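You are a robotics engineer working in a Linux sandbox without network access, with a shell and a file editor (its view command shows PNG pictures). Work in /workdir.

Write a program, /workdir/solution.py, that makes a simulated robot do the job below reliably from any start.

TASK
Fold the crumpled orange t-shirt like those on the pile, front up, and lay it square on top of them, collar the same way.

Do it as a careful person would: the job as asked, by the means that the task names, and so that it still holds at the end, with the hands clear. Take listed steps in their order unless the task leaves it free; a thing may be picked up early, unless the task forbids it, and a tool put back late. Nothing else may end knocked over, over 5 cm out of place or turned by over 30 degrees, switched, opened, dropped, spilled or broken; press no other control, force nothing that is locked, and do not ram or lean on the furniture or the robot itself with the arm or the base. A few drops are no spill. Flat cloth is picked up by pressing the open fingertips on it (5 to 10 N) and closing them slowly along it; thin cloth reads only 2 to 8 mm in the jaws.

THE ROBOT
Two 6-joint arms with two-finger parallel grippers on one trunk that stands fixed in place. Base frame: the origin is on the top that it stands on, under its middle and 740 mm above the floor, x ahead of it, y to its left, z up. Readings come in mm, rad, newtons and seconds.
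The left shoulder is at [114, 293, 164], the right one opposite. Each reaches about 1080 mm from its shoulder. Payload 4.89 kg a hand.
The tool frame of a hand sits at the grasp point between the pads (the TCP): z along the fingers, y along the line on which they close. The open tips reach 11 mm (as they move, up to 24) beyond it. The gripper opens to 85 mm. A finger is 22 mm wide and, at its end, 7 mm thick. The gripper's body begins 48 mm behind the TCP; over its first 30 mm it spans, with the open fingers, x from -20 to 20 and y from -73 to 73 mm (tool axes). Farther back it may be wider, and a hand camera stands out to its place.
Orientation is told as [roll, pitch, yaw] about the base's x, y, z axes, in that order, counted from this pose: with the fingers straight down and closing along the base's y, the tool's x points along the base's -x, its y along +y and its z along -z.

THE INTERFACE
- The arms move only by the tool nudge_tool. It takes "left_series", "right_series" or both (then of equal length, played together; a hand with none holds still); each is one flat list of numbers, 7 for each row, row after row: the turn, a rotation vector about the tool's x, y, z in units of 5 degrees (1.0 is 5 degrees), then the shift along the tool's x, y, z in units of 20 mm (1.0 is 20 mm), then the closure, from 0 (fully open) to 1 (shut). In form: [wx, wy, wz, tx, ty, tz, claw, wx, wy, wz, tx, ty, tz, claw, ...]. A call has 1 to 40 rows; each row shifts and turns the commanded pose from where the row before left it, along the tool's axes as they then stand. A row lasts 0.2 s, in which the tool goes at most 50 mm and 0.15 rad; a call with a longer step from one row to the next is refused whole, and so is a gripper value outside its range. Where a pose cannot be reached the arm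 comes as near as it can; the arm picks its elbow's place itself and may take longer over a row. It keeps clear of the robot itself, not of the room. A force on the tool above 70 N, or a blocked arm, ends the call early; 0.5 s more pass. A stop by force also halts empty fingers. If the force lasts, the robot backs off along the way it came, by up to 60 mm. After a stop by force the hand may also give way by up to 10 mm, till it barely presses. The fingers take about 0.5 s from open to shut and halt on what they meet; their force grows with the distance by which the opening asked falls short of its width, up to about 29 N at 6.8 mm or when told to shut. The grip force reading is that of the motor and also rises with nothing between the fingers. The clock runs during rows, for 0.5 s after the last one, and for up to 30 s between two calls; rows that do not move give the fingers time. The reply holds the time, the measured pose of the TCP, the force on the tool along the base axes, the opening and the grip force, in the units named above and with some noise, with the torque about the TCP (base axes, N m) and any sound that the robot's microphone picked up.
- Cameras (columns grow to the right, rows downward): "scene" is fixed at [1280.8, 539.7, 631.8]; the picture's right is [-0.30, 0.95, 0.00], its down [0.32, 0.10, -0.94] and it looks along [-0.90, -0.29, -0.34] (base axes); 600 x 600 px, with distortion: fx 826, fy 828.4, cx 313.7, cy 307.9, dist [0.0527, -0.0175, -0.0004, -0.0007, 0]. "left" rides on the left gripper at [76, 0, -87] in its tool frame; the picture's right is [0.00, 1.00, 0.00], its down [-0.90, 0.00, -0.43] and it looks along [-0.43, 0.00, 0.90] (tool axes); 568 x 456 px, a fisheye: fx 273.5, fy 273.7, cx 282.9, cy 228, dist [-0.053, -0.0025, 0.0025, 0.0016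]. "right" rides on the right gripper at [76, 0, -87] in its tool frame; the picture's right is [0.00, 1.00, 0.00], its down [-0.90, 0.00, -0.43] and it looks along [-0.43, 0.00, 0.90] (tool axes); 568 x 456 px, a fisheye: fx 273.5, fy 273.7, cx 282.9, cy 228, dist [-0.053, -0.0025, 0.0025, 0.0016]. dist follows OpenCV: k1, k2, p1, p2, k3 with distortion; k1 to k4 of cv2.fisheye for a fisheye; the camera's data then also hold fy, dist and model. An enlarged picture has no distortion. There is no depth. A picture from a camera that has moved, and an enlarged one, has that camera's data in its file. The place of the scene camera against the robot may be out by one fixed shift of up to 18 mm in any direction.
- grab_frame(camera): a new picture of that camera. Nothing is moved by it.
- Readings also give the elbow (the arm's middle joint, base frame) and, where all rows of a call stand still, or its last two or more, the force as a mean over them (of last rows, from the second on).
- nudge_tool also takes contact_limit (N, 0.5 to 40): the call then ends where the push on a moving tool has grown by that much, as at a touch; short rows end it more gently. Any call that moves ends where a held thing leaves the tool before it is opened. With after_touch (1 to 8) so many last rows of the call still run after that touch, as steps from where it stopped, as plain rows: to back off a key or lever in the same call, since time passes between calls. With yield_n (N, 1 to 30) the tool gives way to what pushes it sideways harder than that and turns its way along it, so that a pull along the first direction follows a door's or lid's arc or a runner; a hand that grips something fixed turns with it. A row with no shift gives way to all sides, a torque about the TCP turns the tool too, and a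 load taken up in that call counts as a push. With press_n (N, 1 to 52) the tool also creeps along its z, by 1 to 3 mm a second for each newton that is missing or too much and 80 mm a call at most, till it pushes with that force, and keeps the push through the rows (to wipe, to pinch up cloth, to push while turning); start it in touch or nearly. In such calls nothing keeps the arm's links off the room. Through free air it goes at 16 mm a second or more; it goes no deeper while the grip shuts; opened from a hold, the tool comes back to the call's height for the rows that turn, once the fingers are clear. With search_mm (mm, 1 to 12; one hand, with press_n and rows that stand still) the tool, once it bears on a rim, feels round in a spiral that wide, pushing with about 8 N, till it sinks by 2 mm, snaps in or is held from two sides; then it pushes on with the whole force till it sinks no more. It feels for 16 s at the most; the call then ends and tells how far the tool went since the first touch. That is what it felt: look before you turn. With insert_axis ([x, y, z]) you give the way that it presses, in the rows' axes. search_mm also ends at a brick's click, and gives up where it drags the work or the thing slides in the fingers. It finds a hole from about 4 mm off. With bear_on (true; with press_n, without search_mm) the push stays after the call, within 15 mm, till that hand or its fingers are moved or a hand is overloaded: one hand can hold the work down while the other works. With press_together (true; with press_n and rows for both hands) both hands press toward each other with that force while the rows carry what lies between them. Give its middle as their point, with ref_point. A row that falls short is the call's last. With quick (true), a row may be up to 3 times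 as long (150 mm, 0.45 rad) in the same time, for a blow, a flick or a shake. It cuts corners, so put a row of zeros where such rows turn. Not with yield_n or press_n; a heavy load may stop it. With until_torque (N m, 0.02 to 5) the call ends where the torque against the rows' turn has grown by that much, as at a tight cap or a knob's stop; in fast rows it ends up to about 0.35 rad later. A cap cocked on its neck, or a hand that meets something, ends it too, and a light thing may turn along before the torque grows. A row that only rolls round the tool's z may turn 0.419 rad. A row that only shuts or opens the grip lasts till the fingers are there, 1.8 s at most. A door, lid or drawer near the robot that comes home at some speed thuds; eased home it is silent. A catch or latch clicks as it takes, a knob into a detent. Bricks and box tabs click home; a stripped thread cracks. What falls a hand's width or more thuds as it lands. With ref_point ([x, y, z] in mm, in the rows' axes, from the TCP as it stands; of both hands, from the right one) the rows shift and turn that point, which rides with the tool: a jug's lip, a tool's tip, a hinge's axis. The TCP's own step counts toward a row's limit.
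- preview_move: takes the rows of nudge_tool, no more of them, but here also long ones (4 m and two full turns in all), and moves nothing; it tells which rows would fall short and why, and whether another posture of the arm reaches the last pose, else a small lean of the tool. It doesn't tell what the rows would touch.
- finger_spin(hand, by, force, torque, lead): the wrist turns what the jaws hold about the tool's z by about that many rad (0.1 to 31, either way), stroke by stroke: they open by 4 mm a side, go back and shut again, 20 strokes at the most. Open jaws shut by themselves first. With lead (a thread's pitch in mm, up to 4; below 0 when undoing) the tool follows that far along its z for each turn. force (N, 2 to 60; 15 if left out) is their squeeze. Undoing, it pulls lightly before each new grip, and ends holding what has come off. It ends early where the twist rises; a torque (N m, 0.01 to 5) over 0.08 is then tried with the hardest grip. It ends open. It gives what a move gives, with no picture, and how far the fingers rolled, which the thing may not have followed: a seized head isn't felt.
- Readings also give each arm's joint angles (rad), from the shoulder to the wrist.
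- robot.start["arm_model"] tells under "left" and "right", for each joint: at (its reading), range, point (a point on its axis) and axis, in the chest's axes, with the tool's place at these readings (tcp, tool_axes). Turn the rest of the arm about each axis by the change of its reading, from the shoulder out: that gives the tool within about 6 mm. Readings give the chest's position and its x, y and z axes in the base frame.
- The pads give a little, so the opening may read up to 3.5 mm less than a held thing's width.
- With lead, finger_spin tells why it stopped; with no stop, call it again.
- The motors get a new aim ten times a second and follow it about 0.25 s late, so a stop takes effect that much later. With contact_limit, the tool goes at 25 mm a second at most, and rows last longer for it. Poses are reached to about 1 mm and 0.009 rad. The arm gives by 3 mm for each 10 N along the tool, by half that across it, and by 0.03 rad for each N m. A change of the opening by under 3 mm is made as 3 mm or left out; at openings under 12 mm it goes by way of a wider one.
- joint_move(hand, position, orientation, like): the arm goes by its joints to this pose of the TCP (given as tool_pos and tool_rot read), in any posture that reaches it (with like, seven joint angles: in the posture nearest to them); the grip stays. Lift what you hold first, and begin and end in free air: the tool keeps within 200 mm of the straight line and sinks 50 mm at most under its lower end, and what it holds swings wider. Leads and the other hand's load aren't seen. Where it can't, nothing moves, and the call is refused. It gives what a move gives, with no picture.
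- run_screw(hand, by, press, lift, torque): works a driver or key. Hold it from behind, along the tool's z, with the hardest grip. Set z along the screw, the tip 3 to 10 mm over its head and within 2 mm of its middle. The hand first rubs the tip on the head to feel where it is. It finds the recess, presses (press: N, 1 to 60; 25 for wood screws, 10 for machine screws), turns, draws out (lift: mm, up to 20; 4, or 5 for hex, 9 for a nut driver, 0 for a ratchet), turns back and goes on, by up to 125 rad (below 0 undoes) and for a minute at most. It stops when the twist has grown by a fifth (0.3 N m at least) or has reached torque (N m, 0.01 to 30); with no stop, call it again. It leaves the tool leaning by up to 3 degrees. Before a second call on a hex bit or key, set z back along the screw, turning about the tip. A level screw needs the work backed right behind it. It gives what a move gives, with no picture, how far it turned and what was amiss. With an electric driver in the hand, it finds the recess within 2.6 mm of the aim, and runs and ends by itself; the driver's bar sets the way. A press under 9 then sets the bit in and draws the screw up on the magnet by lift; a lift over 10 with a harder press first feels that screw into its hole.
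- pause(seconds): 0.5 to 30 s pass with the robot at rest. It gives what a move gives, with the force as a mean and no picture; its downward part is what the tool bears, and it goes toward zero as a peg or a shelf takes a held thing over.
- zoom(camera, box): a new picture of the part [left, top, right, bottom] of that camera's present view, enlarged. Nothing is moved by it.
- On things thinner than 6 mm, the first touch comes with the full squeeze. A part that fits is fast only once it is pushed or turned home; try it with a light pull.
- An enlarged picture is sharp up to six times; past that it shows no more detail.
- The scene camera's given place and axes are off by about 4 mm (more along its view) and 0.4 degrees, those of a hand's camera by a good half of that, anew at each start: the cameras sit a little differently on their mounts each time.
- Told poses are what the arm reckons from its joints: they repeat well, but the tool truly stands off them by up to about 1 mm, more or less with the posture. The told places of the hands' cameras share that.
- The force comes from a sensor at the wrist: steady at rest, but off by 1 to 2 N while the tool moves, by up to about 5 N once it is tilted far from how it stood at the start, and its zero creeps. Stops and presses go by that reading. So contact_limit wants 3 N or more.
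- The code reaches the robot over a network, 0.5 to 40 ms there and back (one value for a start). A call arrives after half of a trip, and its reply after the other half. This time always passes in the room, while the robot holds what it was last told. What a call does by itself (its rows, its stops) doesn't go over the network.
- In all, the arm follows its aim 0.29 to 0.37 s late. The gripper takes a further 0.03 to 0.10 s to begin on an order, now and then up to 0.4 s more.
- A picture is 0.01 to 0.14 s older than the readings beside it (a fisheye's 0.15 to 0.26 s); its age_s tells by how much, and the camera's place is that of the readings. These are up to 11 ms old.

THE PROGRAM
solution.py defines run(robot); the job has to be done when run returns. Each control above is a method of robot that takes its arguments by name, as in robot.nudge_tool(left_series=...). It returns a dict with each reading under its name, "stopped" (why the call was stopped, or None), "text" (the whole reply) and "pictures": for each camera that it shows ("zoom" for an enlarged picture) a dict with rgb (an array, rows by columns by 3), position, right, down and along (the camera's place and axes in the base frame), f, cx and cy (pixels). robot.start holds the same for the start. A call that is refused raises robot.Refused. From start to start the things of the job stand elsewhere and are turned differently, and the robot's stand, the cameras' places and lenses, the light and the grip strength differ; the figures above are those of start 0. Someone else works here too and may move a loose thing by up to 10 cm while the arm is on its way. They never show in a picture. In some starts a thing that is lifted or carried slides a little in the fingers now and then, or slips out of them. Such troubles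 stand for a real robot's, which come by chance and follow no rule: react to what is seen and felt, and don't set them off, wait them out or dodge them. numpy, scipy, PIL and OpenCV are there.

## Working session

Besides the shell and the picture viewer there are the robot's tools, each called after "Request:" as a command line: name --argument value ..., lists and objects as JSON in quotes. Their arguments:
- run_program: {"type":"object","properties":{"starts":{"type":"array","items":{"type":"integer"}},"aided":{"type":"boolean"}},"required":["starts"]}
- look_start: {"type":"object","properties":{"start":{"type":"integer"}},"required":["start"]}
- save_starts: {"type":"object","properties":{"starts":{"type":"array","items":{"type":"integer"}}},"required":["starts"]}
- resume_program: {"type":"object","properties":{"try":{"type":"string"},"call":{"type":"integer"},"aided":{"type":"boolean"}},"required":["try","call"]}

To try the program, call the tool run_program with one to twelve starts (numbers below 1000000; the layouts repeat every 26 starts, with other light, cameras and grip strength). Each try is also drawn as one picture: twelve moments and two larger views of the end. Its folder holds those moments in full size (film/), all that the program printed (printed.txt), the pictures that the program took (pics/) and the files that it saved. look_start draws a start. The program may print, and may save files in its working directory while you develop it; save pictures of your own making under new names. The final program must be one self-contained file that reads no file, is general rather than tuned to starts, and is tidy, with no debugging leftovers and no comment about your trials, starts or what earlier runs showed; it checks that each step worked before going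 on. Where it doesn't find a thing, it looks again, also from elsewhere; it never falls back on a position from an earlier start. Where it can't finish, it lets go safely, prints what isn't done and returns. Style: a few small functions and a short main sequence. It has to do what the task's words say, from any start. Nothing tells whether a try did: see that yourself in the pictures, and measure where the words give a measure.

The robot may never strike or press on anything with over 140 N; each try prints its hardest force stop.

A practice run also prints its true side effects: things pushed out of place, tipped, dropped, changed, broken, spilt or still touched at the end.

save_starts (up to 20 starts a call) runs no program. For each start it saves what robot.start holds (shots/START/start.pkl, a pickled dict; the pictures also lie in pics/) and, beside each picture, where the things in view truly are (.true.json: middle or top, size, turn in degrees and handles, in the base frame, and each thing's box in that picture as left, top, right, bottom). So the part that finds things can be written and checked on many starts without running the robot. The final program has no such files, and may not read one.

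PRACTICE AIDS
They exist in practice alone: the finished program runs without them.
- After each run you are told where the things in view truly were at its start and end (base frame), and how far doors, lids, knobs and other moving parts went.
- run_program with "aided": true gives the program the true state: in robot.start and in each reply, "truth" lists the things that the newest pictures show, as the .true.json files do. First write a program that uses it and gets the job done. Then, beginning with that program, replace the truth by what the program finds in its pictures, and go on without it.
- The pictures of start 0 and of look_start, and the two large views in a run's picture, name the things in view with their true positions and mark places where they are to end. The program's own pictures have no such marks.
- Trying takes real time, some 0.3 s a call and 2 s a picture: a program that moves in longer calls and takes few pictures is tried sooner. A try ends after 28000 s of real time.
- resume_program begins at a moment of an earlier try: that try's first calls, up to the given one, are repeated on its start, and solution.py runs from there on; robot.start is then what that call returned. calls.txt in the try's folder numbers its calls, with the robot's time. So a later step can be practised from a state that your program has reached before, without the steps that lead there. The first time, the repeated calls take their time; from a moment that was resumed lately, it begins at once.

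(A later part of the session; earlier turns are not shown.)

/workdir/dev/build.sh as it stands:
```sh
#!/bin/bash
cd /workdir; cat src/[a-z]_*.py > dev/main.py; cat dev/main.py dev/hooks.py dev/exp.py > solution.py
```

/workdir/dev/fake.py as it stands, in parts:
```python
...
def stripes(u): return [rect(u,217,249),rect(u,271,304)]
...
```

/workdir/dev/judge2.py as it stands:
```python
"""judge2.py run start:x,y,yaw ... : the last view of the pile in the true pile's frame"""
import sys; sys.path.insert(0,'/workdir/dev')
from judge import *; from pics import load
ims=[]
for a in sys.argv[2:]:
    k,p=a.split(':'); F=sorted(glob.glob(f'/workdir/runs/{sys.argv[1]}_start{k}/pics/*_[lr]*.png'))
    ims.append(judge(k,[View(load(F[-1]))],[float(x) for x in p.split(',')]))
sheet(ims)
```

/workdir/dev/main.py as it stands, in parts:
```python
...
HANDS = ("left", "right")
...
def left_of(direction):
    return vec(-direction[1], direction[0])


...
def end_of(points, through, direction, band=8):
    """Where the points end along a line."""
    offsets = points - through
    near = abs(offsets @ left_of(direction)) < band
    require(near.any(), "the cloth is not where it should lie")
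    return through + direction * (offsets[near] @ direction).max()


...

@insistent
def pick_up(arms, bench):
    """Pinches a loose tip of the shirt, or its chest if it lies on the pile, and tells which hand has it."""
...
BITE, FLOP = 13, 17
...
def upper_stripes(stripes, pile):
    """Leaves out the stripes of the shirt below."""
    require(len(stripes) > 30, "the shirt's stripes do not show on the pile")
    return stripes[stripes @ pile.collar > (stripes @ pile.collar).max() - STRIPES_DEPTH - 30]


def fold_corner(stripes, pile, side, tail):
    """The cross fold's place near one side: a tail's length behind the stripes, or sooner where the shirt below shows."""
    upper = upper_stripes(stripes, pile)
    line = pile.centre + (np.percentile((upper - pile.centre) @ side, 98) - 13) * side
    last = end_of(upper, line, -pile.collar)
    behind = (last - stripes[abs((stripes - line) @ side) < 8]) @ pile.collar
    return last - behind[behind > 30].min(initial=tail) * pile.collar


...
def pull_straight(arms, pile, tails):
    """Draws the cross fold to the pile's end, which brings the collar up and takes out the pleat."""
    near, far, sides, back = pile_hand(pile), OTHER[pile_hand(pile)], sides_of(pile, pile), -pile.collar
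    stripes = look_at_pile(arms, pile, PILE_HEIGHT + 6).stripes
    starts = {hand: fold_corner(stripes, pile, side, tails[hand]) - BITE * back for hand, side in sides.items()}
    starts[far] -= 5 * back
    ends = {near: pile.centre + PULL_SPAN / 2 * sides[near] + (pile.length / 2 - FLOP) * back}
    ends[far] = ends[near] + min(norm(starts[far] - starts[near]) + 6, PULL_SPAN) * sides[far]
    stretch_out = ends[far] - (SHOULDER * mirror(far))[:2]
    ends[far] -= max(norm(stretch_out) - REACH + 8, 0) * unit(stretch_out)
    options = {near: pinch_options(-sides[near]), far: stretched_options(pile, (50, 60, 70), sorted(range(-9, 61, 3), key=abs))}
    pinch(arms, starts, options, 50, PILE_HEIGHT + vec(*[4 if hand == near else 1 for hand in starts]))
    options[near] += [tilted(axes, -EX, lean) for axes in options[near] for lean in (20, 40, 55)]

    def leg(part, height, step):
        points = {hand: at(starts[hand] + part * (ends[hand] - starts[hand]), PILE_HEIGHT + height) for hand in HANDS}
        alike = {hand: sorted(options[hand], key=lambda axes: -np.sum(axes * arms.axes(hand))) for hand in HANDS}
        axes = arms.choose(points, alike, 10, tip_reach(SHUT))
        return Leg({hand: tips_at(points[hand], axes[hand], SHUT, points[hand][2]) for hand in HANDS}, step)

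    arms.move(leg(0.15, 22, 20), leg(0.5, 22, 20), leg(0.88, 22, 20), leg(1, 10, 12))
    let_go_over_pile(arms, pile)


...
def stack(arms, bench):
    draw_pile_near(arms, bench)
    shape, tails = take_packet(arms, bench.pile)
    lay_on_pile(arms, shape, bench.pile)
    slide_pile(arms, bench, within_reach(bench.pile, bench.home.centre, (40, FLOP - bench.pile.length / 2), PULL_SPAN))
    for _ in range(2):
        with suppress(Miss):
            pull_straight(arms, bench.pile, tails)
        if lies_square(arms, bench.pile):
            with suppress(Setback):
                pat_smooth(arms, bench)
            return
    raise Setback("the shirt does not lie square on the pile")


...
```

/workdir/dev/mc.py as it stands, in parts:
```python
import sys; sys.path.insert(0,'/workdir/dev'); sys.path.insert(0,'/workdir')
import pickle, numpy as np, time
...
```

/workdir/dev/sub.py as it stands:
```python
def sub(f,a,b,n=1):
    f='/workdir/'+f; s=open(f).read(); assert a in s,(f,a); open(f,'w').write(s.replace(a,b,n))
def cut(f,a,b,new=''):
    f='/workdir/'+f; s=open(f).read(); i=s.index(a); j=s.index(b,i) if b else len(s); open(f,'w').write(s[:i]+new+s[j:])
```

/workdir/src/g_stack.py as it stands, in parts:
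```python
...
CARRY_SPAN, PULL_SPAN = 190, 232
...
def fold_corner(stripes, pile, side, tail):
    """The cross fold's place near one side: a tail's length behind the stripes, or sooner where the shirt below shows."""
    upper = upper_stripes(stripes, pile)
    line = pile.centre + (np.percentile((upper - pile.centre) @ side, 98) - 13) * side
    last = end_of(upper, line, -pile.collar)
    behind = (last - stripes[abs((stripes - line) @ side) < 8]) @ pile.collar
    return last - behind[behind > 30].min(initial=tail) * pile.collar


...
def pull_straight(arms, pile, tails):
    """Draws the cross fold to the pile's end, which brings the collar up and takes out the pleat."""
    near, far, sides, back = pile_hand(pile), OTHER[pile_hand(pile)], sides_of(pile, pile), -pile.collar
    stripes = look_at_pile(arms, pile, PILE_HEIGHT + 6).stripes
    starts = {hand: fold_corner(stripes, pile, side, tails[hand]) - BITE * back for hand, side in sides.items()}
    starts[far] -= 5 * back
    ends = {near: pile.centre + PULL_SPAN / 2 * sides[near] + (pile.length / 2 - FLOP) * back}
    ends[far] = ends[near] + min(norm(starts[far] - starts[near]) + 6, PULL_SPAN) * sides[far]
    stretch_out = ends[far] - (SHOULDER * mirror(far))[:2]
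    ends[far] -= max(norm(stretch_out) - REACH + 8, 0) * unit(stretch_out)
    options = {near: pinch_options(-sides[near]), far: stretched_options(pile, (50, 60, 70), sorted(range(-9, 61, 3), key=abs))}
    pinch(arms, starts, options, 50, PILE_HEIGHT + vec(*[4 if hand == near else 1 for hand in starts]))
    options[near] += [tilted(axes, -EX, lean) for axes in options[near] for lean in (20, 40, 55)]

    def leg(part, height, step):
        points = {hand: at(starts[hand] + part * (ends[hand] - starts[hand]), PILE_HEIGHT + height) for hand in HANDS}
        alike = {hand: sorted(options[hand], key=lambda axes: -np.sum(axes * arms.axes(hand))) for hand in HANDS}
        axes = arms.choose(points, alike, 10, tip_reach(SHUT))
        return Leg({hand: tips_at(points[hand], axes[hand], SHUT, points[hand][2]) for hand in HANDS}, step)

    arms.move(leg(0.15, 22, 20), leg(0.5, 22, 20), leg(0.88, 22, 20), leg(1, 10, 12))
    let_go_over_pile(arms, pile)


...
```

View /workdir/view/b.png

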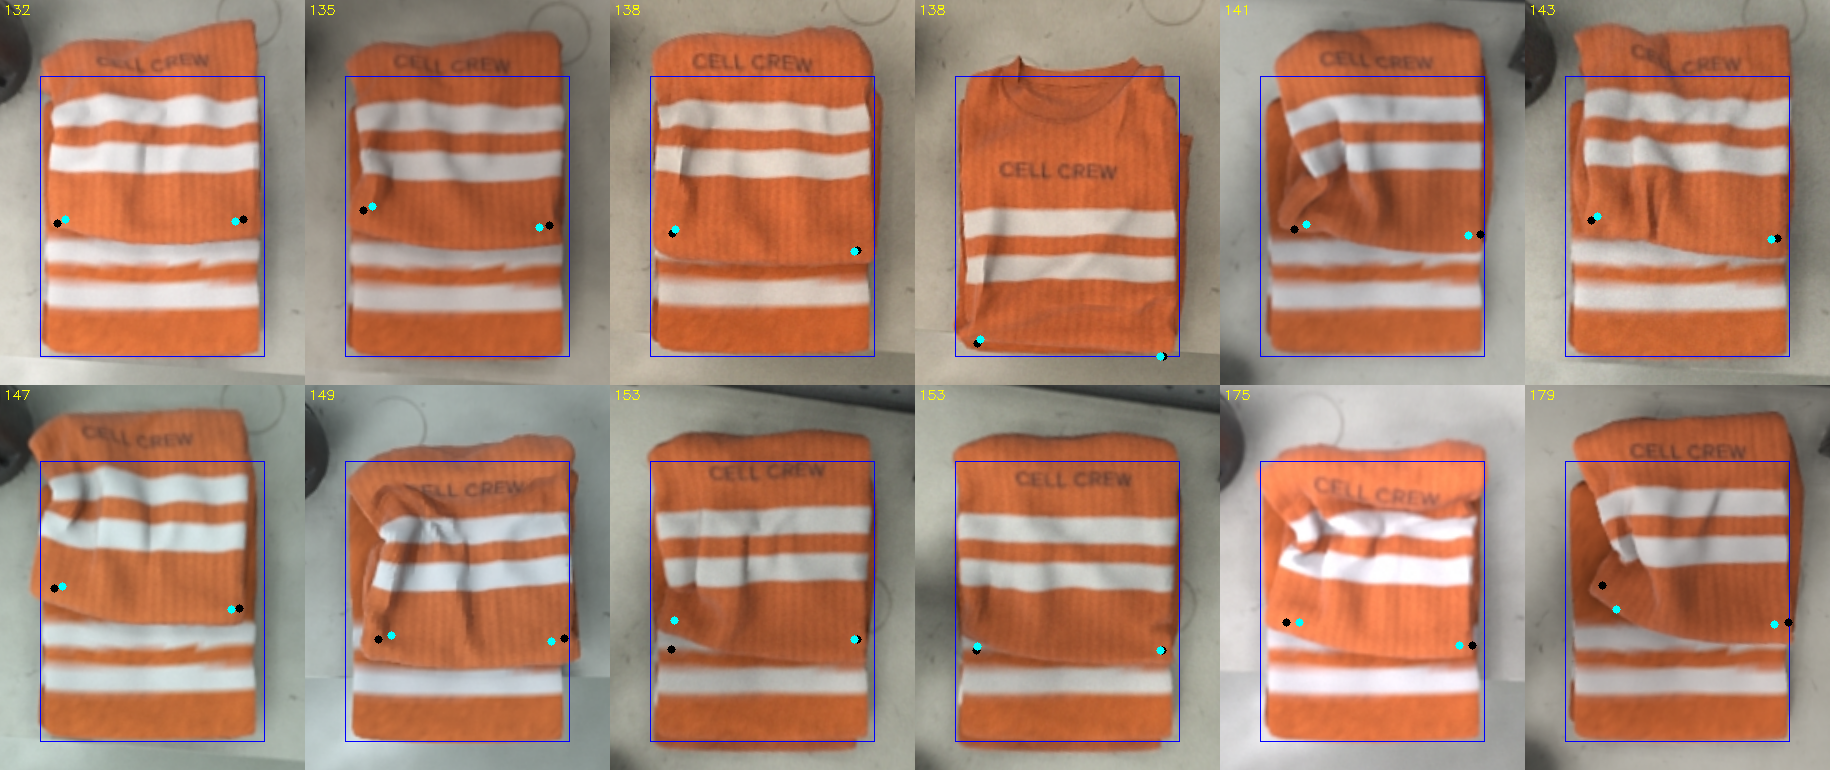

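```bash
cd /workdir && python - <<'E'
import sys; sys.path.insert(0,'/workdir/dev')
from sub import sub
sub('src/g_stack.py','@ side, 98) - 13)','@ side, 98) - 9)')
sub('src/g_stack.py','starts[near]) + 6, PULL_SPAN','starts[near]) + 9, PULL_SPAN')
E
bash dev/build.sh; cat dev/mc.py
```

```text
import sys; sys.path.insert(0,'/workdir/dev'); sys.path.insert(0,'/workdir')
import pickle, numpy as np, time
from main import *
import main
np.set_printoptions(suppress=True,precision=2,linewidth=200)
class R: start=pickle.load(open('/workdir/shots/0/start.pkl','rb'))
class A(Arms):
    def play(s,paths,o):
        Q={h:joints_for(h,[p.position for p in paths[h]],[p.axes for p in paths[h]]) if h in paths else s.joints(h) for h in HANDS}
        g=clearance_between(*Q.values()); c=min(clearance(h,Q[h],s.bounds).min() for h in paths)
        if g.min()<10 or c<6: s.log.append(f"{s.stage}{s.n}:{g.min():.0f}@{g.argmin()+1}/{len(g)},{c:.0f}")
        s.n+=1
        for h,P in paths.items(): s.put(h,P[-1])
    def is_clear(self, paths, least):
        ok = Arms.is_clear(self, paths, least)
        if not ok and least<0:
            Q = {h: self.joints(h) for h in HANDS}
            for h, path in paths.items():
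                Q[h] = joints_for(h, [p.position for p in path], [p.axes for p in path])
                m = {k: np.nan_to_num(v, nan=-999) for k, v in margins(h, Q[h], self.bounds).items()}; k = min(m, key=lambda k: m[k].min()); i = m[k].argmin()
                if m[k][i]<0: self.log.append(f'{h} {k} {m[k][i]:.0f} {i}/{len(path)} {path[i].position} {Q[h][i]}')
            g=clearance_between(*Q.values()); self.log.append(f'between {g.min():.0f}@{g.argmin()}')
        return ok
    def put(s,h,g): s.state[h+'_tool_pos'],s.state[h+'_tool_rot']=g.position,Rot.from_matrix(g.axes@FINGERS_DOWN).as_euler('xyz'); s.opening[h]=g.opening; s.state[h+'_width']=max(g.opening,6)
def trial(edge,y,par,rng):
    a=A(R); a.bounds=[-255,900] if y>0 else [-550,660]; a.state=dict(a.state); a.log=[]
    def st(n): a.stage=n; a.n=0
    for h in HANDS: a.put(h,overhead(h))
    pile=Rectangle(vec(edge-197 if y>0 else 138,y+rng.uniform(-5,4)),heading((182 if y>0 else 0)+rng.uniform(-2,2)),rng.uniform(349,362),279); b=Bench(edge,y<0,pile,pile.centre)
    def loc(arms,p):
        arms.travel({pile_hand(p):overhead(pile_hand(p),x=max(p.centre[0]+140,340),y=abs(p.centre[1]),z=440)}); return p._replace(centre=vec(p.centre[0]+rng.uniform(-6,4),b.home[1]+rng.uniform(-8,2)))
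    main.look_at_pile=lambda a,p,h:loc(a,p); main.pile_under=lambda t,p:t
    try:
        st('draw'); draw_pile_near(a,b); a.log.append(f'x{b.pile.centre[0]:.0f}')
        shape=Rectangle(vec(rng.uniform(250,280),60*par),heading(90*par+rng.uniform(-5,5)),rng.uniform(338,368),rng.uniform(276,300)); S=sides_of(shape,pile)
        for h in HANDS: a.put(h,Goal(at(shape.centre+50*shape.collar+(shape.width/2-38)*S[h],34),tool_axes(-EZ,at(min(S.values(),key=lambda s:s[0]),0)),0))
        P={h:a.position(h)[:2] for h in HANDS}
        for h in HANDS: a.put(h,overhead(h))
        st("pack"); pinch(a,P,dict.fromkeys(HANDS,pinch_options(min(S.values(),key=lambda s:s[0]))),PLEAT,5); a.log.append(str([round(np.degrees(np.arcsin(a.axes(h)[0,2]))) for h in HANDS]))
        st('lay'); lay_on_pile(a,shape,b.pile)
        st('back'); slide_pile(a, b, within_reach(b.pile, b.home, (50, 18 - b.pile.length / 2), PULL_SPAN))
        p=loc(a,b.pile); a.log.append(f'x{p.centre[0]:.0f}')
        class T: pass
        u,v=np.meshgrid(np.arange(-140,140,2),np.arange(0,80,2)); T.stripes=p.centre+np.outer(u+rng.uniform(-10,12),left_of(p.collar))+np.outer(v+52+rng.uniform(-8,8)+u*rng.uniform(-.08,.02),p.collar)
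        main.look_at_pile=lambda *x:T; main.pile_under=lambda *x:p
        t=shape.length-295; st('pull'); b.pile=p; pull_straight(a,p,dict(left=t+4,right=t-4)); loc(a,p); st('pat'); pat_smooth(a,b); st('home'); push_pile(a,p,b.home,4)
    except Setback as e: a.log.append(f'!! {a.stage}{a.n} {e}')
    print(edge,y,par,*a.log)
if __name__=='__main__':
  rng=np.random.default_rng(0)
  for edge,y,n in ((465,674,3),(410,724,3),(465,724,2),(430,-677,2),(365,674,1),(315,724,1)):
    for par in (-1,1):
      for _ in range(n): trial(edge,y,par,rng)
```

```bash
cd /workdir && sed -i 's/b=Bench(edge,y<0,pile,pile.centre)/b=Bench(edge,y<0,pile,pile)/; s/b.home\[1\]+rng/b.home.centre[1]+rng/; s/within_reach(b.pile, b.home, (50, 18/within_reach(b.pile, b.home.centre, (40, FLOP/; s/push_pile(a,p,b.home,4)/push_pile(a,p,b.home._replace(centre=vec(b.home.centre[0],np.sign(y)*max(abs(y),688))),4)/; s/np.arange(-140,140,2),np.arange(0,80,2)/np.arange(-140,140-rng.uniform(0,35),2),np.arange(0,80,2)/' dev/mc.py && timeout 400 python dev/mc.py | cut -c1-200; python dev/fake.py 0 2 11 19 23 | grep -v "^The shirt"
```

```text
465 674 -1 draw0:286@29/29,5 x369 [0, 0] lay2:-1@4/12,18 x265
465 674 -1 draw0:287@29/29,6 x376 [0, 0] lay2:5@5/12,19 x270
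465 674 -1 draw0:286@29/29,4 x372 pack0:1@4/10,48 [0, -10] lay2:-0@5/13,18 x271
465 674 1 draw0:286@29/29,5 x372 [0, 0] x262 pull0:1@9/13,31
465 674 1 draw0:283@29/29,1 x374 [0, 0] lay2:5@5/13,12 x273
465 674 1 draw0:287@29/29,5 x378 [0, 0] lay3:10@8/9,13 x263
410 724 -1 x315 [0, 0] x244 pull0:-3@11/14,26 pull1:4@1/6,23
410 724 -1 x322 [0, 0] lay2:10@10/12,16 x249 pull0:8@9/13,39
410 724 -1 x321 [0, -10] x252 pull0:-2@10/14,26 pull1:3@1/6,24
410 724 1 x323 pack0:2@5/10,36 [0, 0] lay2:-5@9/11,6 lay3:-2@1/8,10 x244 pull0:-23@11/14,8 pull1:-15@1/6,5 pull2:-8@1/11,19
410 724 1 x315 [0, 0] lay2:5@10/12,12 x245 pull0:7@9/13,45 pull1:8@1/6,42
410 724 1 x315 [0, 0] lay2:-11@10/12,4 lay3:-2@1/8,6 x254
465 724 -1 x362 [0, 0] lay2:8@10/12,14 x257 pull0:-3@11/14,24 pull1:5@1/6,21
465 724 -1 x363 pack0:1@4/10,58 [0, -10] lay2:6@9/11,14 x248 between -30@10 !! pull0 an arm has no room for a move
465 724 1 x358 [-10, 0] lay2:-0@10/12,7 x265
465 724 1 x360 [-10, 0] lay1:9@22/24,9 lay2:3@9/11,10 lay3:6@1/8,13 x254 pull0:8@9/13,4
430 -677 -1 x325 [0, 0] x382 pull3:8@4/9,41
430 -677 -1 x336 [0, 0] x387
430 -677 1 x322 [0, 0] lay2:14@4/12,5 lay3:116@9/9,6 x386 pull2:8@8/10,49 pull3:8@4/9,56
430 -677 1 x326 [0, 0] lay2:15@4/12,5 lay3:115@9/9,5 x389
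365 674 -1 x316 [0, 0] x270
365 674 1 x317 [0, 0] lay3:10@8/9,13 x275
315 724 -1 x269 [0, 0] lay2:5@10/12,12 x269 pull0:9@11/14,31
315 724 1 x268 [0, 0] x269 pull0:-7@11/14,22 pull1:2@1/6,18
0 410 inspect END 187.8
2 465 inspect END 180.8
11 685 inspect END 189.0
19 365 inspect END 194.2
23 685 inspect END 209.6
```

```bash
cd /workdir && python - <<'E'
import sys; sys.path.insert(0,'/workdir/dev')
from sub import sub,cut
cut('src/g_stack.py','def fold_corner(','@insistent\ndef pull_straight','''def cross_fold_on(line, stripes, pile, tail):
    """Where the cross fold meets a line: a tail's length behind the stripes, or sooner where the shirt below shows."""
    last = end_of(upper_stripes(stripes, pile), line, -pile.collar)
    behind = (last - stripes[abs((stripes - line) @ left_of(pile.collar)) < 8]) @ pile.collar
    return last - behind[behind > 30].min(initial=tail) * pile.collar


''')
cut('src/g_stack.py','    starts = {hand: fold_corner(','    stretch_out = ends[far]','''    inner, outer = np.percentile((upper_stripes(stripes, pile) - pile.centre) @ sides[near], [2, 98])
    lines = {near: outer - 7, far: (inner + outer - PULL_SPAN) / 2}
    starts = {hand: cross_fold_on(pile.centre + lines[hand] * sides[near], stripes, pile, tails[hand]) - BITE * back for hand in HANDS}
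    starts[far] -= 5 * back
    ends = {near: pile.centre + PULL_SPAN / 2 * sides[near] + (pile.length / 2 - FLOP) * back}
    ends[far] = ends[near] + min(lines[near] - lines[far] + 9, PULL_SPAN) * sides[far]
''')
E
bash dev/build.sh; timeout 400 python dev/mc.py | grep -E "pull|!!" | sed 's/lay[0-9]:[^ ]* //g' | cut -c1-200; python dev/fake.py 0 2 11 19 23 | grep -v "^The shirt"; python -m pyflakes dev/main.py 2>&1 | head; cp -r src old/src030; cp dev/main.py solution.py; cp solution.py old/solution030.py
```

```text
465 674 1 draw0:286@29/29,5 x372 [0, 0] x262 pull0:0@9/13,31
410 724 -1 x315 [0, 0] x244 pull0:-12@11/14,19 pull1:-4@1/6,16 pull2:6@1/11,18
410 724 -1 x321 [0, -10] x252 pull0:-8@11/14,27 pull1:-2@1/6,24 pull2:6@1/13,17
410 724 1 x323 pack0:2@5/10,36 [0, 0] x244 pull0:-23@11/14,15 pull1:-14@1/6,11 pull2:-8@1/11,25
410 724 1 x315 [0, 0] x254 pull0:5@11/14,23
465 724 -1 x362 [0, 0] x257 pull0:5@11/14,28
465 724 -1 x363 pack0:1@4/10,58 [0, -10] x248 pull0:-23@11/14,14 pull1:-15@1/6,10 pull2:-9@1/14,21
465 724 1 x356 [0, 0] x259 pull0:-14@11/14,12 pull1:-4@1/6,8 pull2:5@1/11,15
465 724 1 x364 [-10, 0] x244 pull0:-6@11/14,16 pull1:0@1/6,14 pull2:8@1/13,23
430 -677 -1 x336 [0, 0] x381 pull2:7@13/13,50 pull3:4@4/9,56
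430 -677 -1 x321 [0, 0] x379 pull2:7@9/10,35 pull3:5@4/9,54
430 -677 1 x332 [0, 0] x385 pull2:9@10/10,50 pull3:6@4/9,56
430 -677 1 x331 [0, 0] x381 pull2:6@10/10,35 pull3:3@4/9,56
315 724 -1 x272 [0, 0] x247 pull0:-6@11/14,18 pull1:1@1/6,15 pull2:8@1/11,22
0 410 inspect END 187.8
2 465 inspect END 180.8
11 685 inspect END 189.0
19 365 inspect END 194.2
23 685 inspect END 209.6
python3.13: No module named pyflakes
```

```bash
cd /workdir && sed -i 's/bench.home.centre, (40, FLOP/bench.home.centre, (46, FLOP/' src/g_stack.py && bash dev/build.sh && python dev/fake.py 0 2 23 | grep -v "^The shirt"; rm -rf old/src030; cp -r src old/src030; cp dev/main.py solution.py; cp solution.py old/solution030.py; grep -c "_spy\|pickle" solution.py
```

```text
0 410 inspect END 187.8
2 465 inspect END 180.6
23 685 inspect END 209.6
0
```

```bash
cd /workdir && cmp solution.py old/solution030.py && ls runs | tail -3
```

```text
029_start153
029_start175
029_start179
```

Request:
run_program --starts '[220,221,222,223,224,225,226,227,228,229,230,231]'

```text
start 220: the program ran to its end; ended at 198 s after 92 calls; force stops 0; side effects: none; picture: runs/030_start220/film.png
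truly, at the start (base frame, mm): orange t-shirt middle [208.0, 132.0, 41.0], its own corners (two of the hem, then the upper outer ends) [[243.0, 122.0, 2.0], [318.0, 180.0, 2.0], [192.0, 190.0, 1.0], [298.0, 13.0, 1.0]], the middle of its top edge [199.0, 138.0, 3.0], 14% lying open
truly, at the end (base frame, mm): orange t-shirt middle [220.0, 704.0, 54.0], its own corners (two of the hem, then the upper outer ends) [[115.0, 628.0, 48.0], [128.0, 747.0, 66.0], [145.0, 626.0, 57.0], [156.0, 764.0, 73.0]], the middle of its top edge [37.0, 695.0, 41.0], 27% lying open; folded orange t-shirt middle [212.0, 718.0, 29.0], turned 94.0 degrees
truly, parts that move: lunch box lid turns from 0 (shut) to 105 (open) degrees: -0 at the start, -0 to -0 on the way, -0 at the end
The shirt lies folded on the pile.

start 221: the program ran to its end; ended at 188 s after 91 calls; force stops 0; side effects: none; picture: runs/030_start221/film.png
truly, at the start (base frame, mm): orange t-shirt middle [199.0, 74.0, 41.0], its own corners (two of the hem, then the upper outer ends) [[234.0, 64.0, 2.0], [309.0, 121.0, 2.0], [184.0, 132.0, 1.0], [288.0, -46.0, 1.0]], the middle of its top edge [190.0, 80.0, 3.0], 14% lying open
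truly, at the end (base frame, mm): orange t-shirt middle [282.0, 680.0, 51.0], its own corners (two of the hem, then the upper outer ends) [[158.0, 611.0, 49.0], [185.0, 732.0, 54.0], [205.0, 624.0, 52.0], [222.0, 741.0, 62.0]], the middle of its top edge [101.0, 669.0, 41.0], 28% lying open; folded orange t-shirt middle [275.0, 671.0, 29.0], turned 93.0 degrees
truly, parts that move: lunch box lid turns from 0 (shut) to 105 (open) degrees: -0 at the start, -0 to -0 on the way, -0 at the end
The shirt lies folded on the pile.

start 222: the program ran to its end; ended at 196 s after 92 calls; force stops 0; side effects: none; picture: runs/030_start222/film.png
truly, at the start (base frame, mm): orange t-shirt middle [178.0, 135.0, 41.0], its own corners (two of the hem, then the upper outer ends) [[212.0, 122.0, 2.0], [292.0, 172.0, 2.0], [168.0, 194.0, 1.0], [256.0, 8.0, 1.0]], the middle of its top edge [169.0, 142.0, 3.0], 14% lying open
truly, at the end (base frame, mm): orange t-shirt middle [232.0, 712.0, 51.0], its own corners (two of the hem, then the upper outer ends) [[130.0, 642.0, 50.0], [99.0, 762.0, 45.0], [167.0, 650.0, 60.0], [152.0, 773.0, 57.0]], the middle of its top edge [50.0, 686.0, 41.0], 29% lying open; folded orange t-shirt middle [215.0, 721.0, 29.0], turned 93.0 degrees
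truly, parts that move: lunch box lid turns from 0 (shut) to 105 (open) degrees: -0 at the start, -0 to -0 on the way, -0 at the end
The shirt lies folded on the pile.

start 223: the program ran to its end; ended at 223 s after 101 calls; force stops 0; side effects: none; picture: runs/030_start223/film.png
truly, at the start (base frame, mm): orange t-shirt middle [186.0, 147.0, 41.0], its own corners (two of the hem, then the upper outer ends) [[222.0, 137.0, 2.0], [295.0, 197.0, 2.0], [170.0, 204.0, 1.0], [280.0, 30.0, 1.0]], the middle of its top edge [177.0, 152.0, 3.0], 14% lying open
truly, at the end (base frame, mm): orange t-shirt middle [231.0, 714.0, 51.0], its own corners (two of the hem, then the upper outer ends) [[138.0, 634.0, 43.0], [119.0, 724.0, 49.0], [155.0, 652.0, 50.0], [160.0, 775.0, 54.0]], the middle of its top edge [41.0, 698.0, 41.0], 29% lying open; folded orange t-shirt middle [211.0, 720.0, 29.0], turned 94.0 degrees
truly, parts that move: lunch box lid turns from 0 (shut) to 105 (open) degrees: -0 at the start, -0 to -0 on the way, -0 at the end
The shirt lies folded on the pile.

start 224: the program ran to its end; ended at 189 s after 91 calls; force stops 0; side effects: none; picture: runs/030_start224/film.png
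truly, at the start (base frame, mm): orange t-shirt middle [232.0, 70.0, 41.0], its own corners (two of the hem, then the upper outer ends) [[263.0, 50.0, 2.0], [351.0, 85.0, 2.0], [233.0, 129.0, 1.0], [285.0, -70.0, 1.0]], the middle of its top edge [225.0, 77.0, 3.0], 14% lying open
truly, at the end (base frame, mm): orange t-shirt middle [292.0, 680.0, 53.0], its own corners (two of the hem, then the upper outer ends) [[172.0, 635.0, 43.0], [180.0, 692.0, 52.0], [223.0, 626.0, 61.0], [235.0, 759.0, 60.0]], the middle of its top edge [110.0, 674.0, 41.0], 27% lying open; folded orange t-shirt middle [273.0, 674.0, 29.0], turned 93.0 degrees
truly, parts that move: lunch box lid turns from 0 (shut) to 105 (open) degrees: -0 at the start, -0 to -0 on the way, -0 at the end
The shirt lies folded on the pile.

start 225: the program ran to its end; ended at 186 s after 91 calls; force stops 0; side effects: none; picture: runs/030_start225/film.png
truly, at the start (base frame, mm): orange t-shirt middle [225.0, 95.0, 41.0], its own corners (two of the hem, then the upper outer ends) [[259.0, 79.0, 2.0], [341.0, 126.0, 2.0], [219.0, 154.0, 1.0], [296.0, -36.0, 1.0]], the middle of its top edge [217.0, 102.0, 3.0], 14% lying open
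truly, at the end (base frame, mm): orange t-shirt middle [278.0, 680.0, 52.0], its own corners (two of the hem, then the upper outer ends) [[166.0, 622.0, 47.0], [164.0, 725.0, 47.0], [203.0, 603.0, 62.0], [207.0, 741.0, 53.0]], the middle of its top edge [87.0, 671.0, 41.0], 29% lying open; folded orange t-shirt middle [274.0, 675.0, 29.0], turned 92.0 degrees
truly, parts that move: lunch box lid turns from 0 (shut) to 105 (open) degrees: -0 at the start, -0 to -0 on the way, -0 at the end
The shirt lies folded on the pile.

start 226: the program ran to its end; ended at 459 s after 223 calls; force stops 0; side effects: none; picture: runs/030_start226/film.png
truly, at the start (base frame, mm): orange t-shirt middle [210.0, 135.0, 41.0], its own corners (two of the hem, then the upper outer ends) [[241.0, 114.0, 2.0], [330.0, 145.0, 2.0], [214.0, 194.0, 1.0], [258.0, -7.0, 1.0]], the middle of its top edge [204.0, 143.0, 3.0], 14% lying open
truly, at the end (base frame, mm): orange t-shirt middle [229.0, 721.0, 53.0], its own corners (two of the hem, then the upper outer ends) [[116.0, 644.0, 47.0], [129.0, 751.0, 57.0], [157.0, 638.0, 67.0], [167.0, 801.0, 52.0]], the middle of its top edge [52.0, 717.0, 48.0], 27% lying open; folded orange t-shirt middle [215.0, 711.0, 29.0], turned 94.0 degrees
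truly, parts that move: lunch box lid turns from 0 (shut) to 105 (open) degrees: -0 at the start, -0 to -0 on the way, -0 at the end
Setback: a place is out of reach
Setback: the shoulders do not lie open
The shirt lies folded on the pile.

start 227: the program ran to its end; ended at 442 s after 241 calls; force stops 0; side effects: none; picture: runs/030_start227/film.png
truly, at the start (base frame, mm): orange t-shirt middle [158.0, -2.0, 41.0], its own corners (two of the hem, then the upper outer ends) [[184.0, -28.0, 2.0], [277.0, -11.0, 2.0], [171.0, 56.0, 1.0], [181.0, -149.0, 1.0]], the middle of its top edge [152.0, 8.0, 3.0], 14% lying open
truly, at the end (base frame, mm): orange t-shirt middle [184.0, 7.0, 36.0], its own corners (two of the hem, then the upper outer ends) [[143.0, -50.0, 75.0], [159.0, -30.0, 87.0], [200.0, 8.0, 1.0], [123.0, 47.0, 1.0]], the middle of its top edge [362.0, 153.0, 2.0], 17% lying open
truly, parts that move: lunch box lid turns from 0 (shut) to 105 (open) degrees: -0 at the start, -0 to -0 on the way, -0 at the end
Setback: the shirt does not lie open
Setback: the shoulders do not lie open
Setback: an arm has no room for a move
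Setback: the shoulders do not lie open
Setback: the shoulders do not lie open
Setback: the shoulders do not lie open
Setback: the shoulders do not lie open
Setback: the shoulders do not lie open
Not done: the shirt does not lie neatly folded on the pile

start 228: the program ran to its end; ended at 190 s after 91 calls; force stops 0; side effects: none; picture: runs/030_start228/film.png
truly, at the start (base frame, mm): orange t-shirt middle [269.0, 92.0, 41.0], its own corners (two of the hem, then the upper outer ends) [[306.0, 89.0, 2.0], [368.0, 160.0, 2.0], [243.0, 146.0, 1.0], [380.0, -7.0, 1.0]], the middle of its top edge [259.0, 96.0, 3.0], 14% lying open
truly, at the end (base frame, mm): orange t-shirt middle [296.0, 695.0, 54.0], its own corners (two of the hem, then the upper outer ends) [[189.0, 650.0, 45.0], [194.0, 770.0, 47.0], [220.0, 620.0, 56.0], [237.0, 744.0, 69.0]], the middle of its top edge [95.0, 708.0, 41.0], 28% lying open; folded orange t-shirt middle [271.0, 676.0, 29.0], turned 93.0 degrees
truly, parts that move: lunch box lid turns from 0 (shut) to 105 (open) degrees: -0 at the start, -0 to -0 on the way, -0 at the end
The shirt lies folded on the pile.

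start 229: the program ran to its end; ended at 190 s after 91 calls; force stops 0; side effects: none; picture: runs/030_start229/film.png
truly, at the start (base frame, mm): orange t-shirt middle [203.0, 68.0, 41.0], its own corners (two of the hem, then the upper outer ends) [[241.0, 69.0, 2.0], [294.0, 146.0, 2.0], [172.0, 118.0, 1.0], [325.0, -19.0, 1.0]], the middle of its top edge [193.0, 70.0, 3.0], 14% lying open
truly, at the end (base frame, mm): orange t-shirt middle [290.0, 674.0, 51.0], its own corners (two of the hem, then the upper outer ends) [[187.0, 616.0, 58.0], [166.0, 711.0, 48.0], [217.0, 609.0, 63.0], [216.0, 739.0, 54.0]], the middle of its top edge [99.0, 655.0, 41.0], 29% lying open; folded orange t-shirt middle [275.0, 674.0, 29.0], turned 94.0 degrees
truly, parts that move: lunch box lid turns from 0 (shut) to 105 (open) degrees: -0 at the start, -0 to -0 on the way, -0 at the end
The shirt lies folded on the pile.

start 230: the program ran to its end; ended at 206 s after 92 calls; force stops 0; side effects: none; picture: runs/030_start230/film.png
truly, at the start (base frame, mm): orange t-shirt middle [234.0, 149.0, 41.0], its own corners (two of the hem, then the upper outer ends) [[265.0, 128.0, 2.0], [354.0, 160.0, 2.0], [238.0, 208.0, 1.0], [283.0, 8.0, 1.0]], the middle of its top edge [227.0, 157.0, 3.0], 14% lying open
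truly, at the end (base frame, mm): orange t-shirt middle [223.0, 704.0, 53.0], its own corners (two of the hem, then the upper outer ends) [[119.0, 654.0, 65.0], [105.0, 756.0, 56.0], [164.0, 642.0, 66.0], [160.0, 758.0, 52.0]], the middle of its top edge [73.0, 652.0, 41.0], 27% lying open; folded orange t-shirt middle [213.0, 719.0, 29.0], turned 93.0 degrees
truly, parts that move: lunch box lid turns from 0 (shut) to 105 (open) degrees: -0 at the start, -0 to -0 on the way, -0 at the end
The shirt lies folded on the pile.

start 231: the program ran to its end; ended at 441 s after 229 calls; force stops 0; side effects: none; picture: runs/030_start231/film.png
truly, at the start (base frame, mm): orange t-shirt middle [189.0, 17.0, 41.0], its own corners (two of the hem, then the upper outer ends) [[154.0, 30.0, 2.0], [75.0, -23.0, 2.0], [200.0, -41.0, 1.0], [107.0, 142.0, 1.0]], the middle of its top edge [197.0, 11.0, 3.0], 14% lying open; lunch box lid middle [552.0, 390.0, 67.0], turned to -0.0 degrees (shut 0.0, open 105.0); lunch box middle [555.0, 390.0, 22.0], turned -78.0 degrees
truly, at the end (base frame, mm): orange t-shirt middle [191.0, -21.0, 33.0], its own corners (two of the hem, then the upper outer ends) [[150.0, -99.0, 29.0], [353.0, 36.0, 14.0], [183.0, -180.0, 1.0], [263.0, 10.0, 50.0]], the middle of its top edge [241.0, 30.0, 34.0], 21% lying open; lunch box lid middle [560.0, 391.0, 67.0], turned to -0.0 degrees (shut 0.0, open 105.0); lunch box middle [562.0, 392.0, 22.0], turned -76.0 degrees
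truly, parts that move: lunch box lid turns from 0 (shut) to 105 (open) degrees: -0 at the start, -0 to -0 on the way, -0 at the end
Setback: the shirt is not held by its shoulder and its hem
Setback: the shoulders do not lie open
Setback: the shirt does not lie square on the pile
Setback: the shoulders do not lie open
Not done: the shirt does not lie neatly folded on the pile
```

```bash
cd /workdir; python dev/judge2.py 030 220:212,718,94 221:275,671,93 222:215,721,93 223:211,720,94 224:273,674,93 225:274,675,92 226:215,711,94 228:271,676,93 229:275,674,94 230:213,719,93
```

```text
220 364x286 top +22 end -8 sides +15 -9 median sides [  9. -13.] fill 0.91 top_z None
221 365x291 top +20 end -5 sides -1 +12 median sides [-6.  1.] fill 0.89 top_z None
222 362x330 top +15 end -3 sides +60 -10 median sides [ 12. -14.] fill 0.82 top_z None
223 366x289 top +23 end -7 sides +12 -3 median sides [ 5. -6.] fill 0.90 top_z None
224 359x281 top +8 end +1 sides -4 +5 median sides [-9. -3.] fill 0.90 top_z None
225 400x291 top +55 end -5 sides -4 +15 median sides [-7.  8.] fill 0.89 top_z None
226 357x284 top +12 end -5 sides -2 +6 median sides [-8. -1.] fill 0.89 top_z None
228 374x307 top +14 end +10 sides +10 +17 median sides [-11.   6.] fill 0.84 top_z None
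229 376x280 top +24 end +2 sides +1 -1 median sides [-5. -3.] fill 0.92 top_z None
230 351x300 top +8 end -7 sides +19 +1 median sides [15. -7.] fill 0.89 top_z None
```

View /workdir/view/b.png

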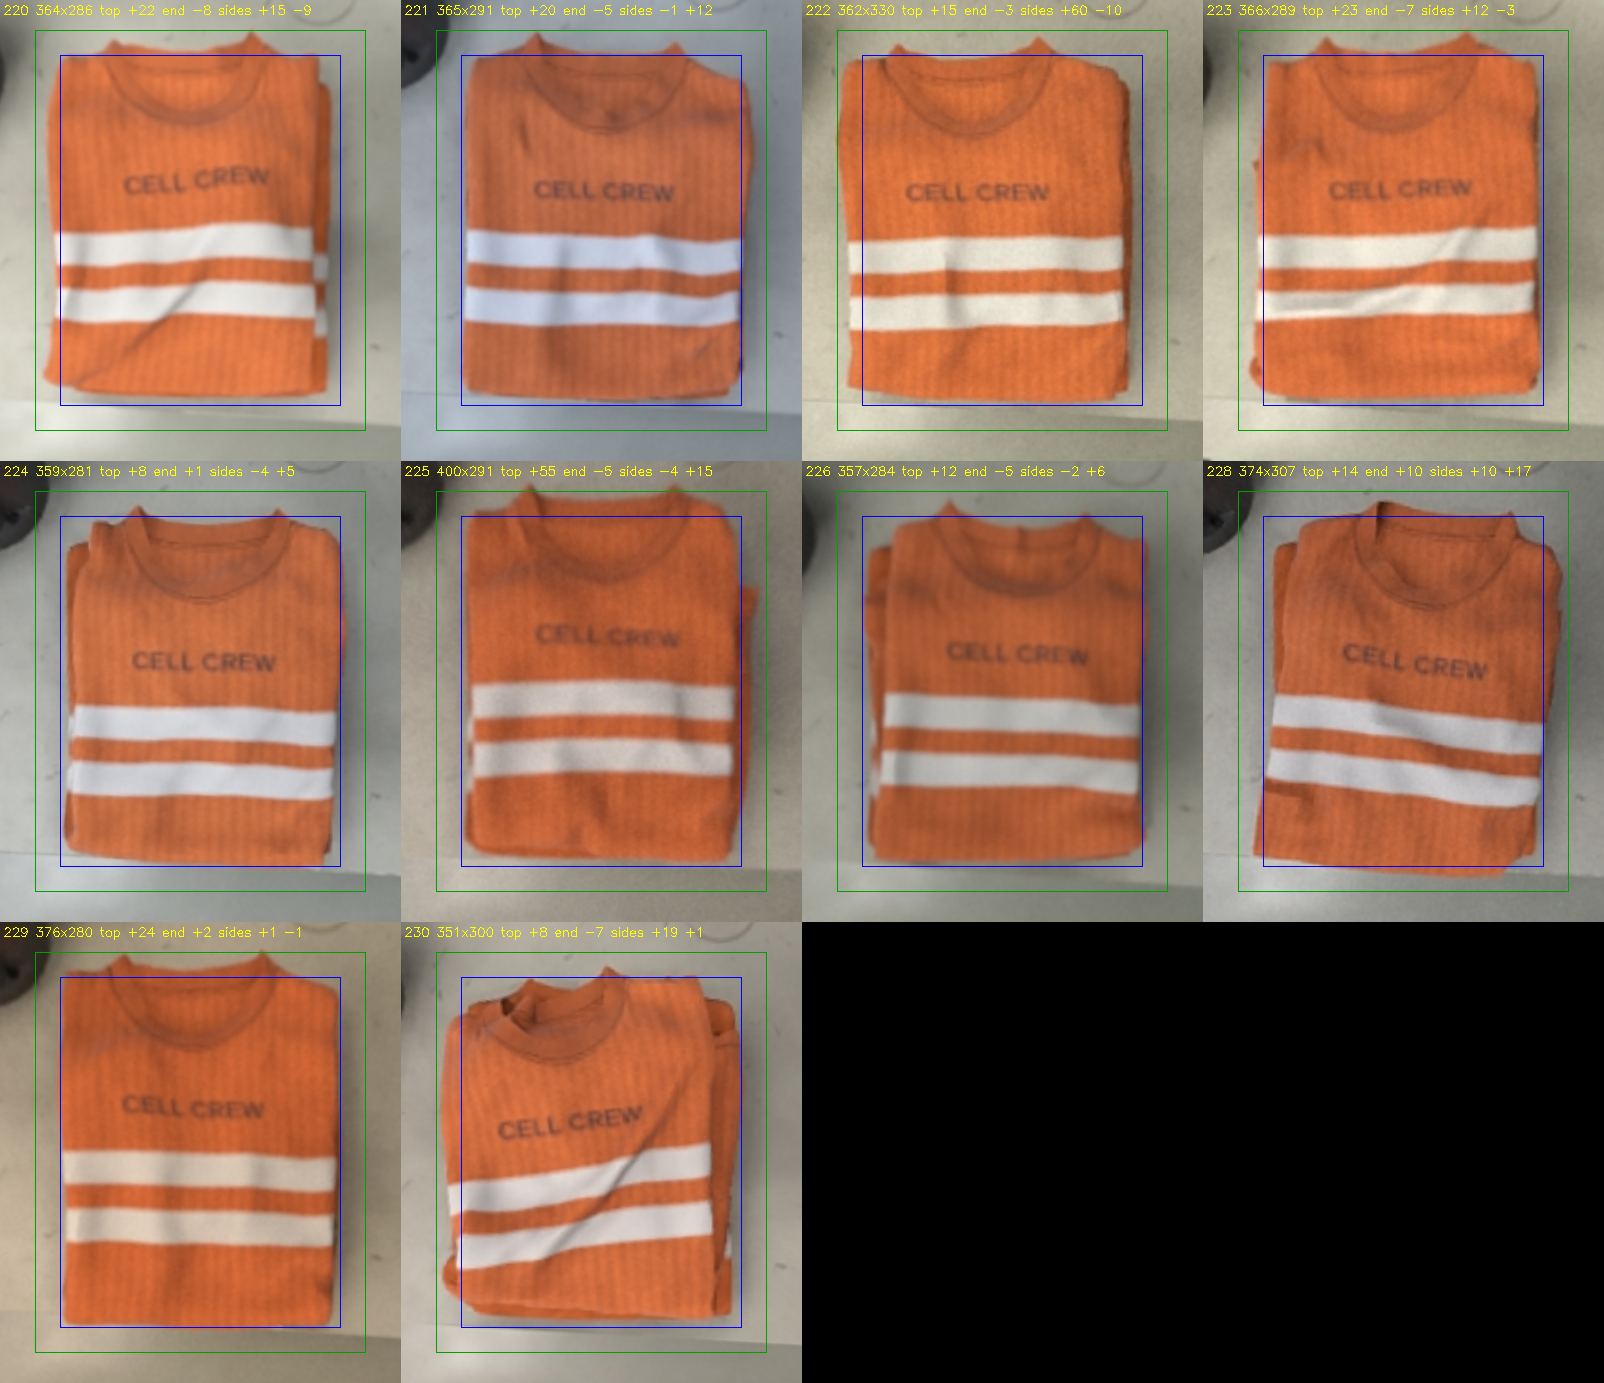

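```bash
cd /workdir && python dev/stages.py 030 220 222 223 225 228 230; cat dev/pics.py; sed -n 60,92p runs/030_start230/calls.txt | cut -c1-150
```

```text
220 near [325. 717.] 181.7 packet [259. -43.] 271.0 375x279 back [252. 716.] 182.4 end [211. 708.] 183.0 7
222 near [325. 718.] 181.7 packet [264. -52.] 270.0 376x280 back [254. 714.] 182.4 end [217. 715.] 180.7 7
223 near [318. 723.] 182.4 packet [265. -48.] 270.0 380x286 back [246. 724.] 182.9 end [211. 709.] 184.7 9
225 near [376. 678.] 181.3 packet [259. -46.] 269.4 381x277 back [272. 675.] 181.2 end [274. 681.] 180.0 7
228 near [375. 680.] 181.7 packet [253. -57.] 270.7 387x278 back [269. 679.] 181.7 end [282. 680.] 178.9 7
230 near [326. 718.] 181.2 packet [261. -51.] 270.8 380x275 back [253. 717.] 181.7 end [211. 708.] 181.7 7
"""pics.py runglob first-last[:hand] cols size : sheet of a tidy run's pictures"""
import sys,glob,json,cv2,numpy as np,os
def load(f):
    d=json.load(open(f[:-4]+'.json')); d['rgb']=cv2.imread(f)[:,:,::-1].copy(); return d
def sheet(F,cols,S,crop=300):
    ims=[]
    for f in F:
        im=cv2.imread(f)[:crop]; k=S/im.shape[1]; im=cv2.resize(im,None,fx=k,fy=k,interpolation=cv2.INTER_AREA)
        cv2.putText(im,f.split('start')[-1].replace('/pics/',' ')[:-4],(4,14),0,0.5,(0,255,255),1); ims.append(im)
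    while len(ims)%cols: ims.append(ims[0]*0)
    cv2.imwrite('/workdir/view/a.png',np.vstack([np.hstack(ims[i:i+cols]) for i in range(0,len(ims),cols)]))
if __name__=='__main__':
    F=[]
    for spec in sys.argv[3:]:
        run,rng,*hand=spec.split(':'); a,b=map(int,rng.split('-'))
        for f in sorted(glob.glob(f'/workdir/runs/{run}/pics/*_[lr]*.png')):
            n=int(os.path.basename(f)[:3]); d=json.load(open(f[:-4]+'.json')); down=d['along'][2]<-.7
            twin=os.path.exists(f.replace(f'{n:03d}_right',f'{n-1:03d}_left')) and 'right' in f
            if a<=n<=b and not twin and (hand or down): F.append(f)
    sheet(F,int(sys.argv[1]),int(sys.argv[2]))
60 118.8 s nudge_tool
61 118.8 s grab_frame
62 124.5 s nudge_tool
63 126.8 s nudge_tool
64 126.8 s grab_frame
65 129.5 s nudge_tool
66 129.5 s grab_frame
67 129.5 s grab_frame
68 132.7 s nudge_tool
69 134.8 s nudge_tool
70 136.4 s nudge_tool
71 139.0 s nudge_tool
72 144.6 s nudge_tool
73 148.1 s nudge_tool
74 150.5 s nudge_tool
75 153.3 s nudge_tool
76 160.2 s nudge_tool
77 163.4 s nudge_tool
78 163.4 s grab_frame
79 164.9 s nudge_tool
80 164.9 s grab_frame
81 168.8 s nudge_tool
82 176.4 s nudge_tool
83 179.4 s nudge_tool
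84 181.9 s nudge_tool
85 184.5 s nudge_tool
86 186.8 s nudge_tool
87 186.8 s grab_frame
88 195.8 s nudge_tool
89 196.9 s nudge_tool
90 202.6 s nudge_tool
91 205.7 s nudge_tool
92 205.8 s grab_frame
```

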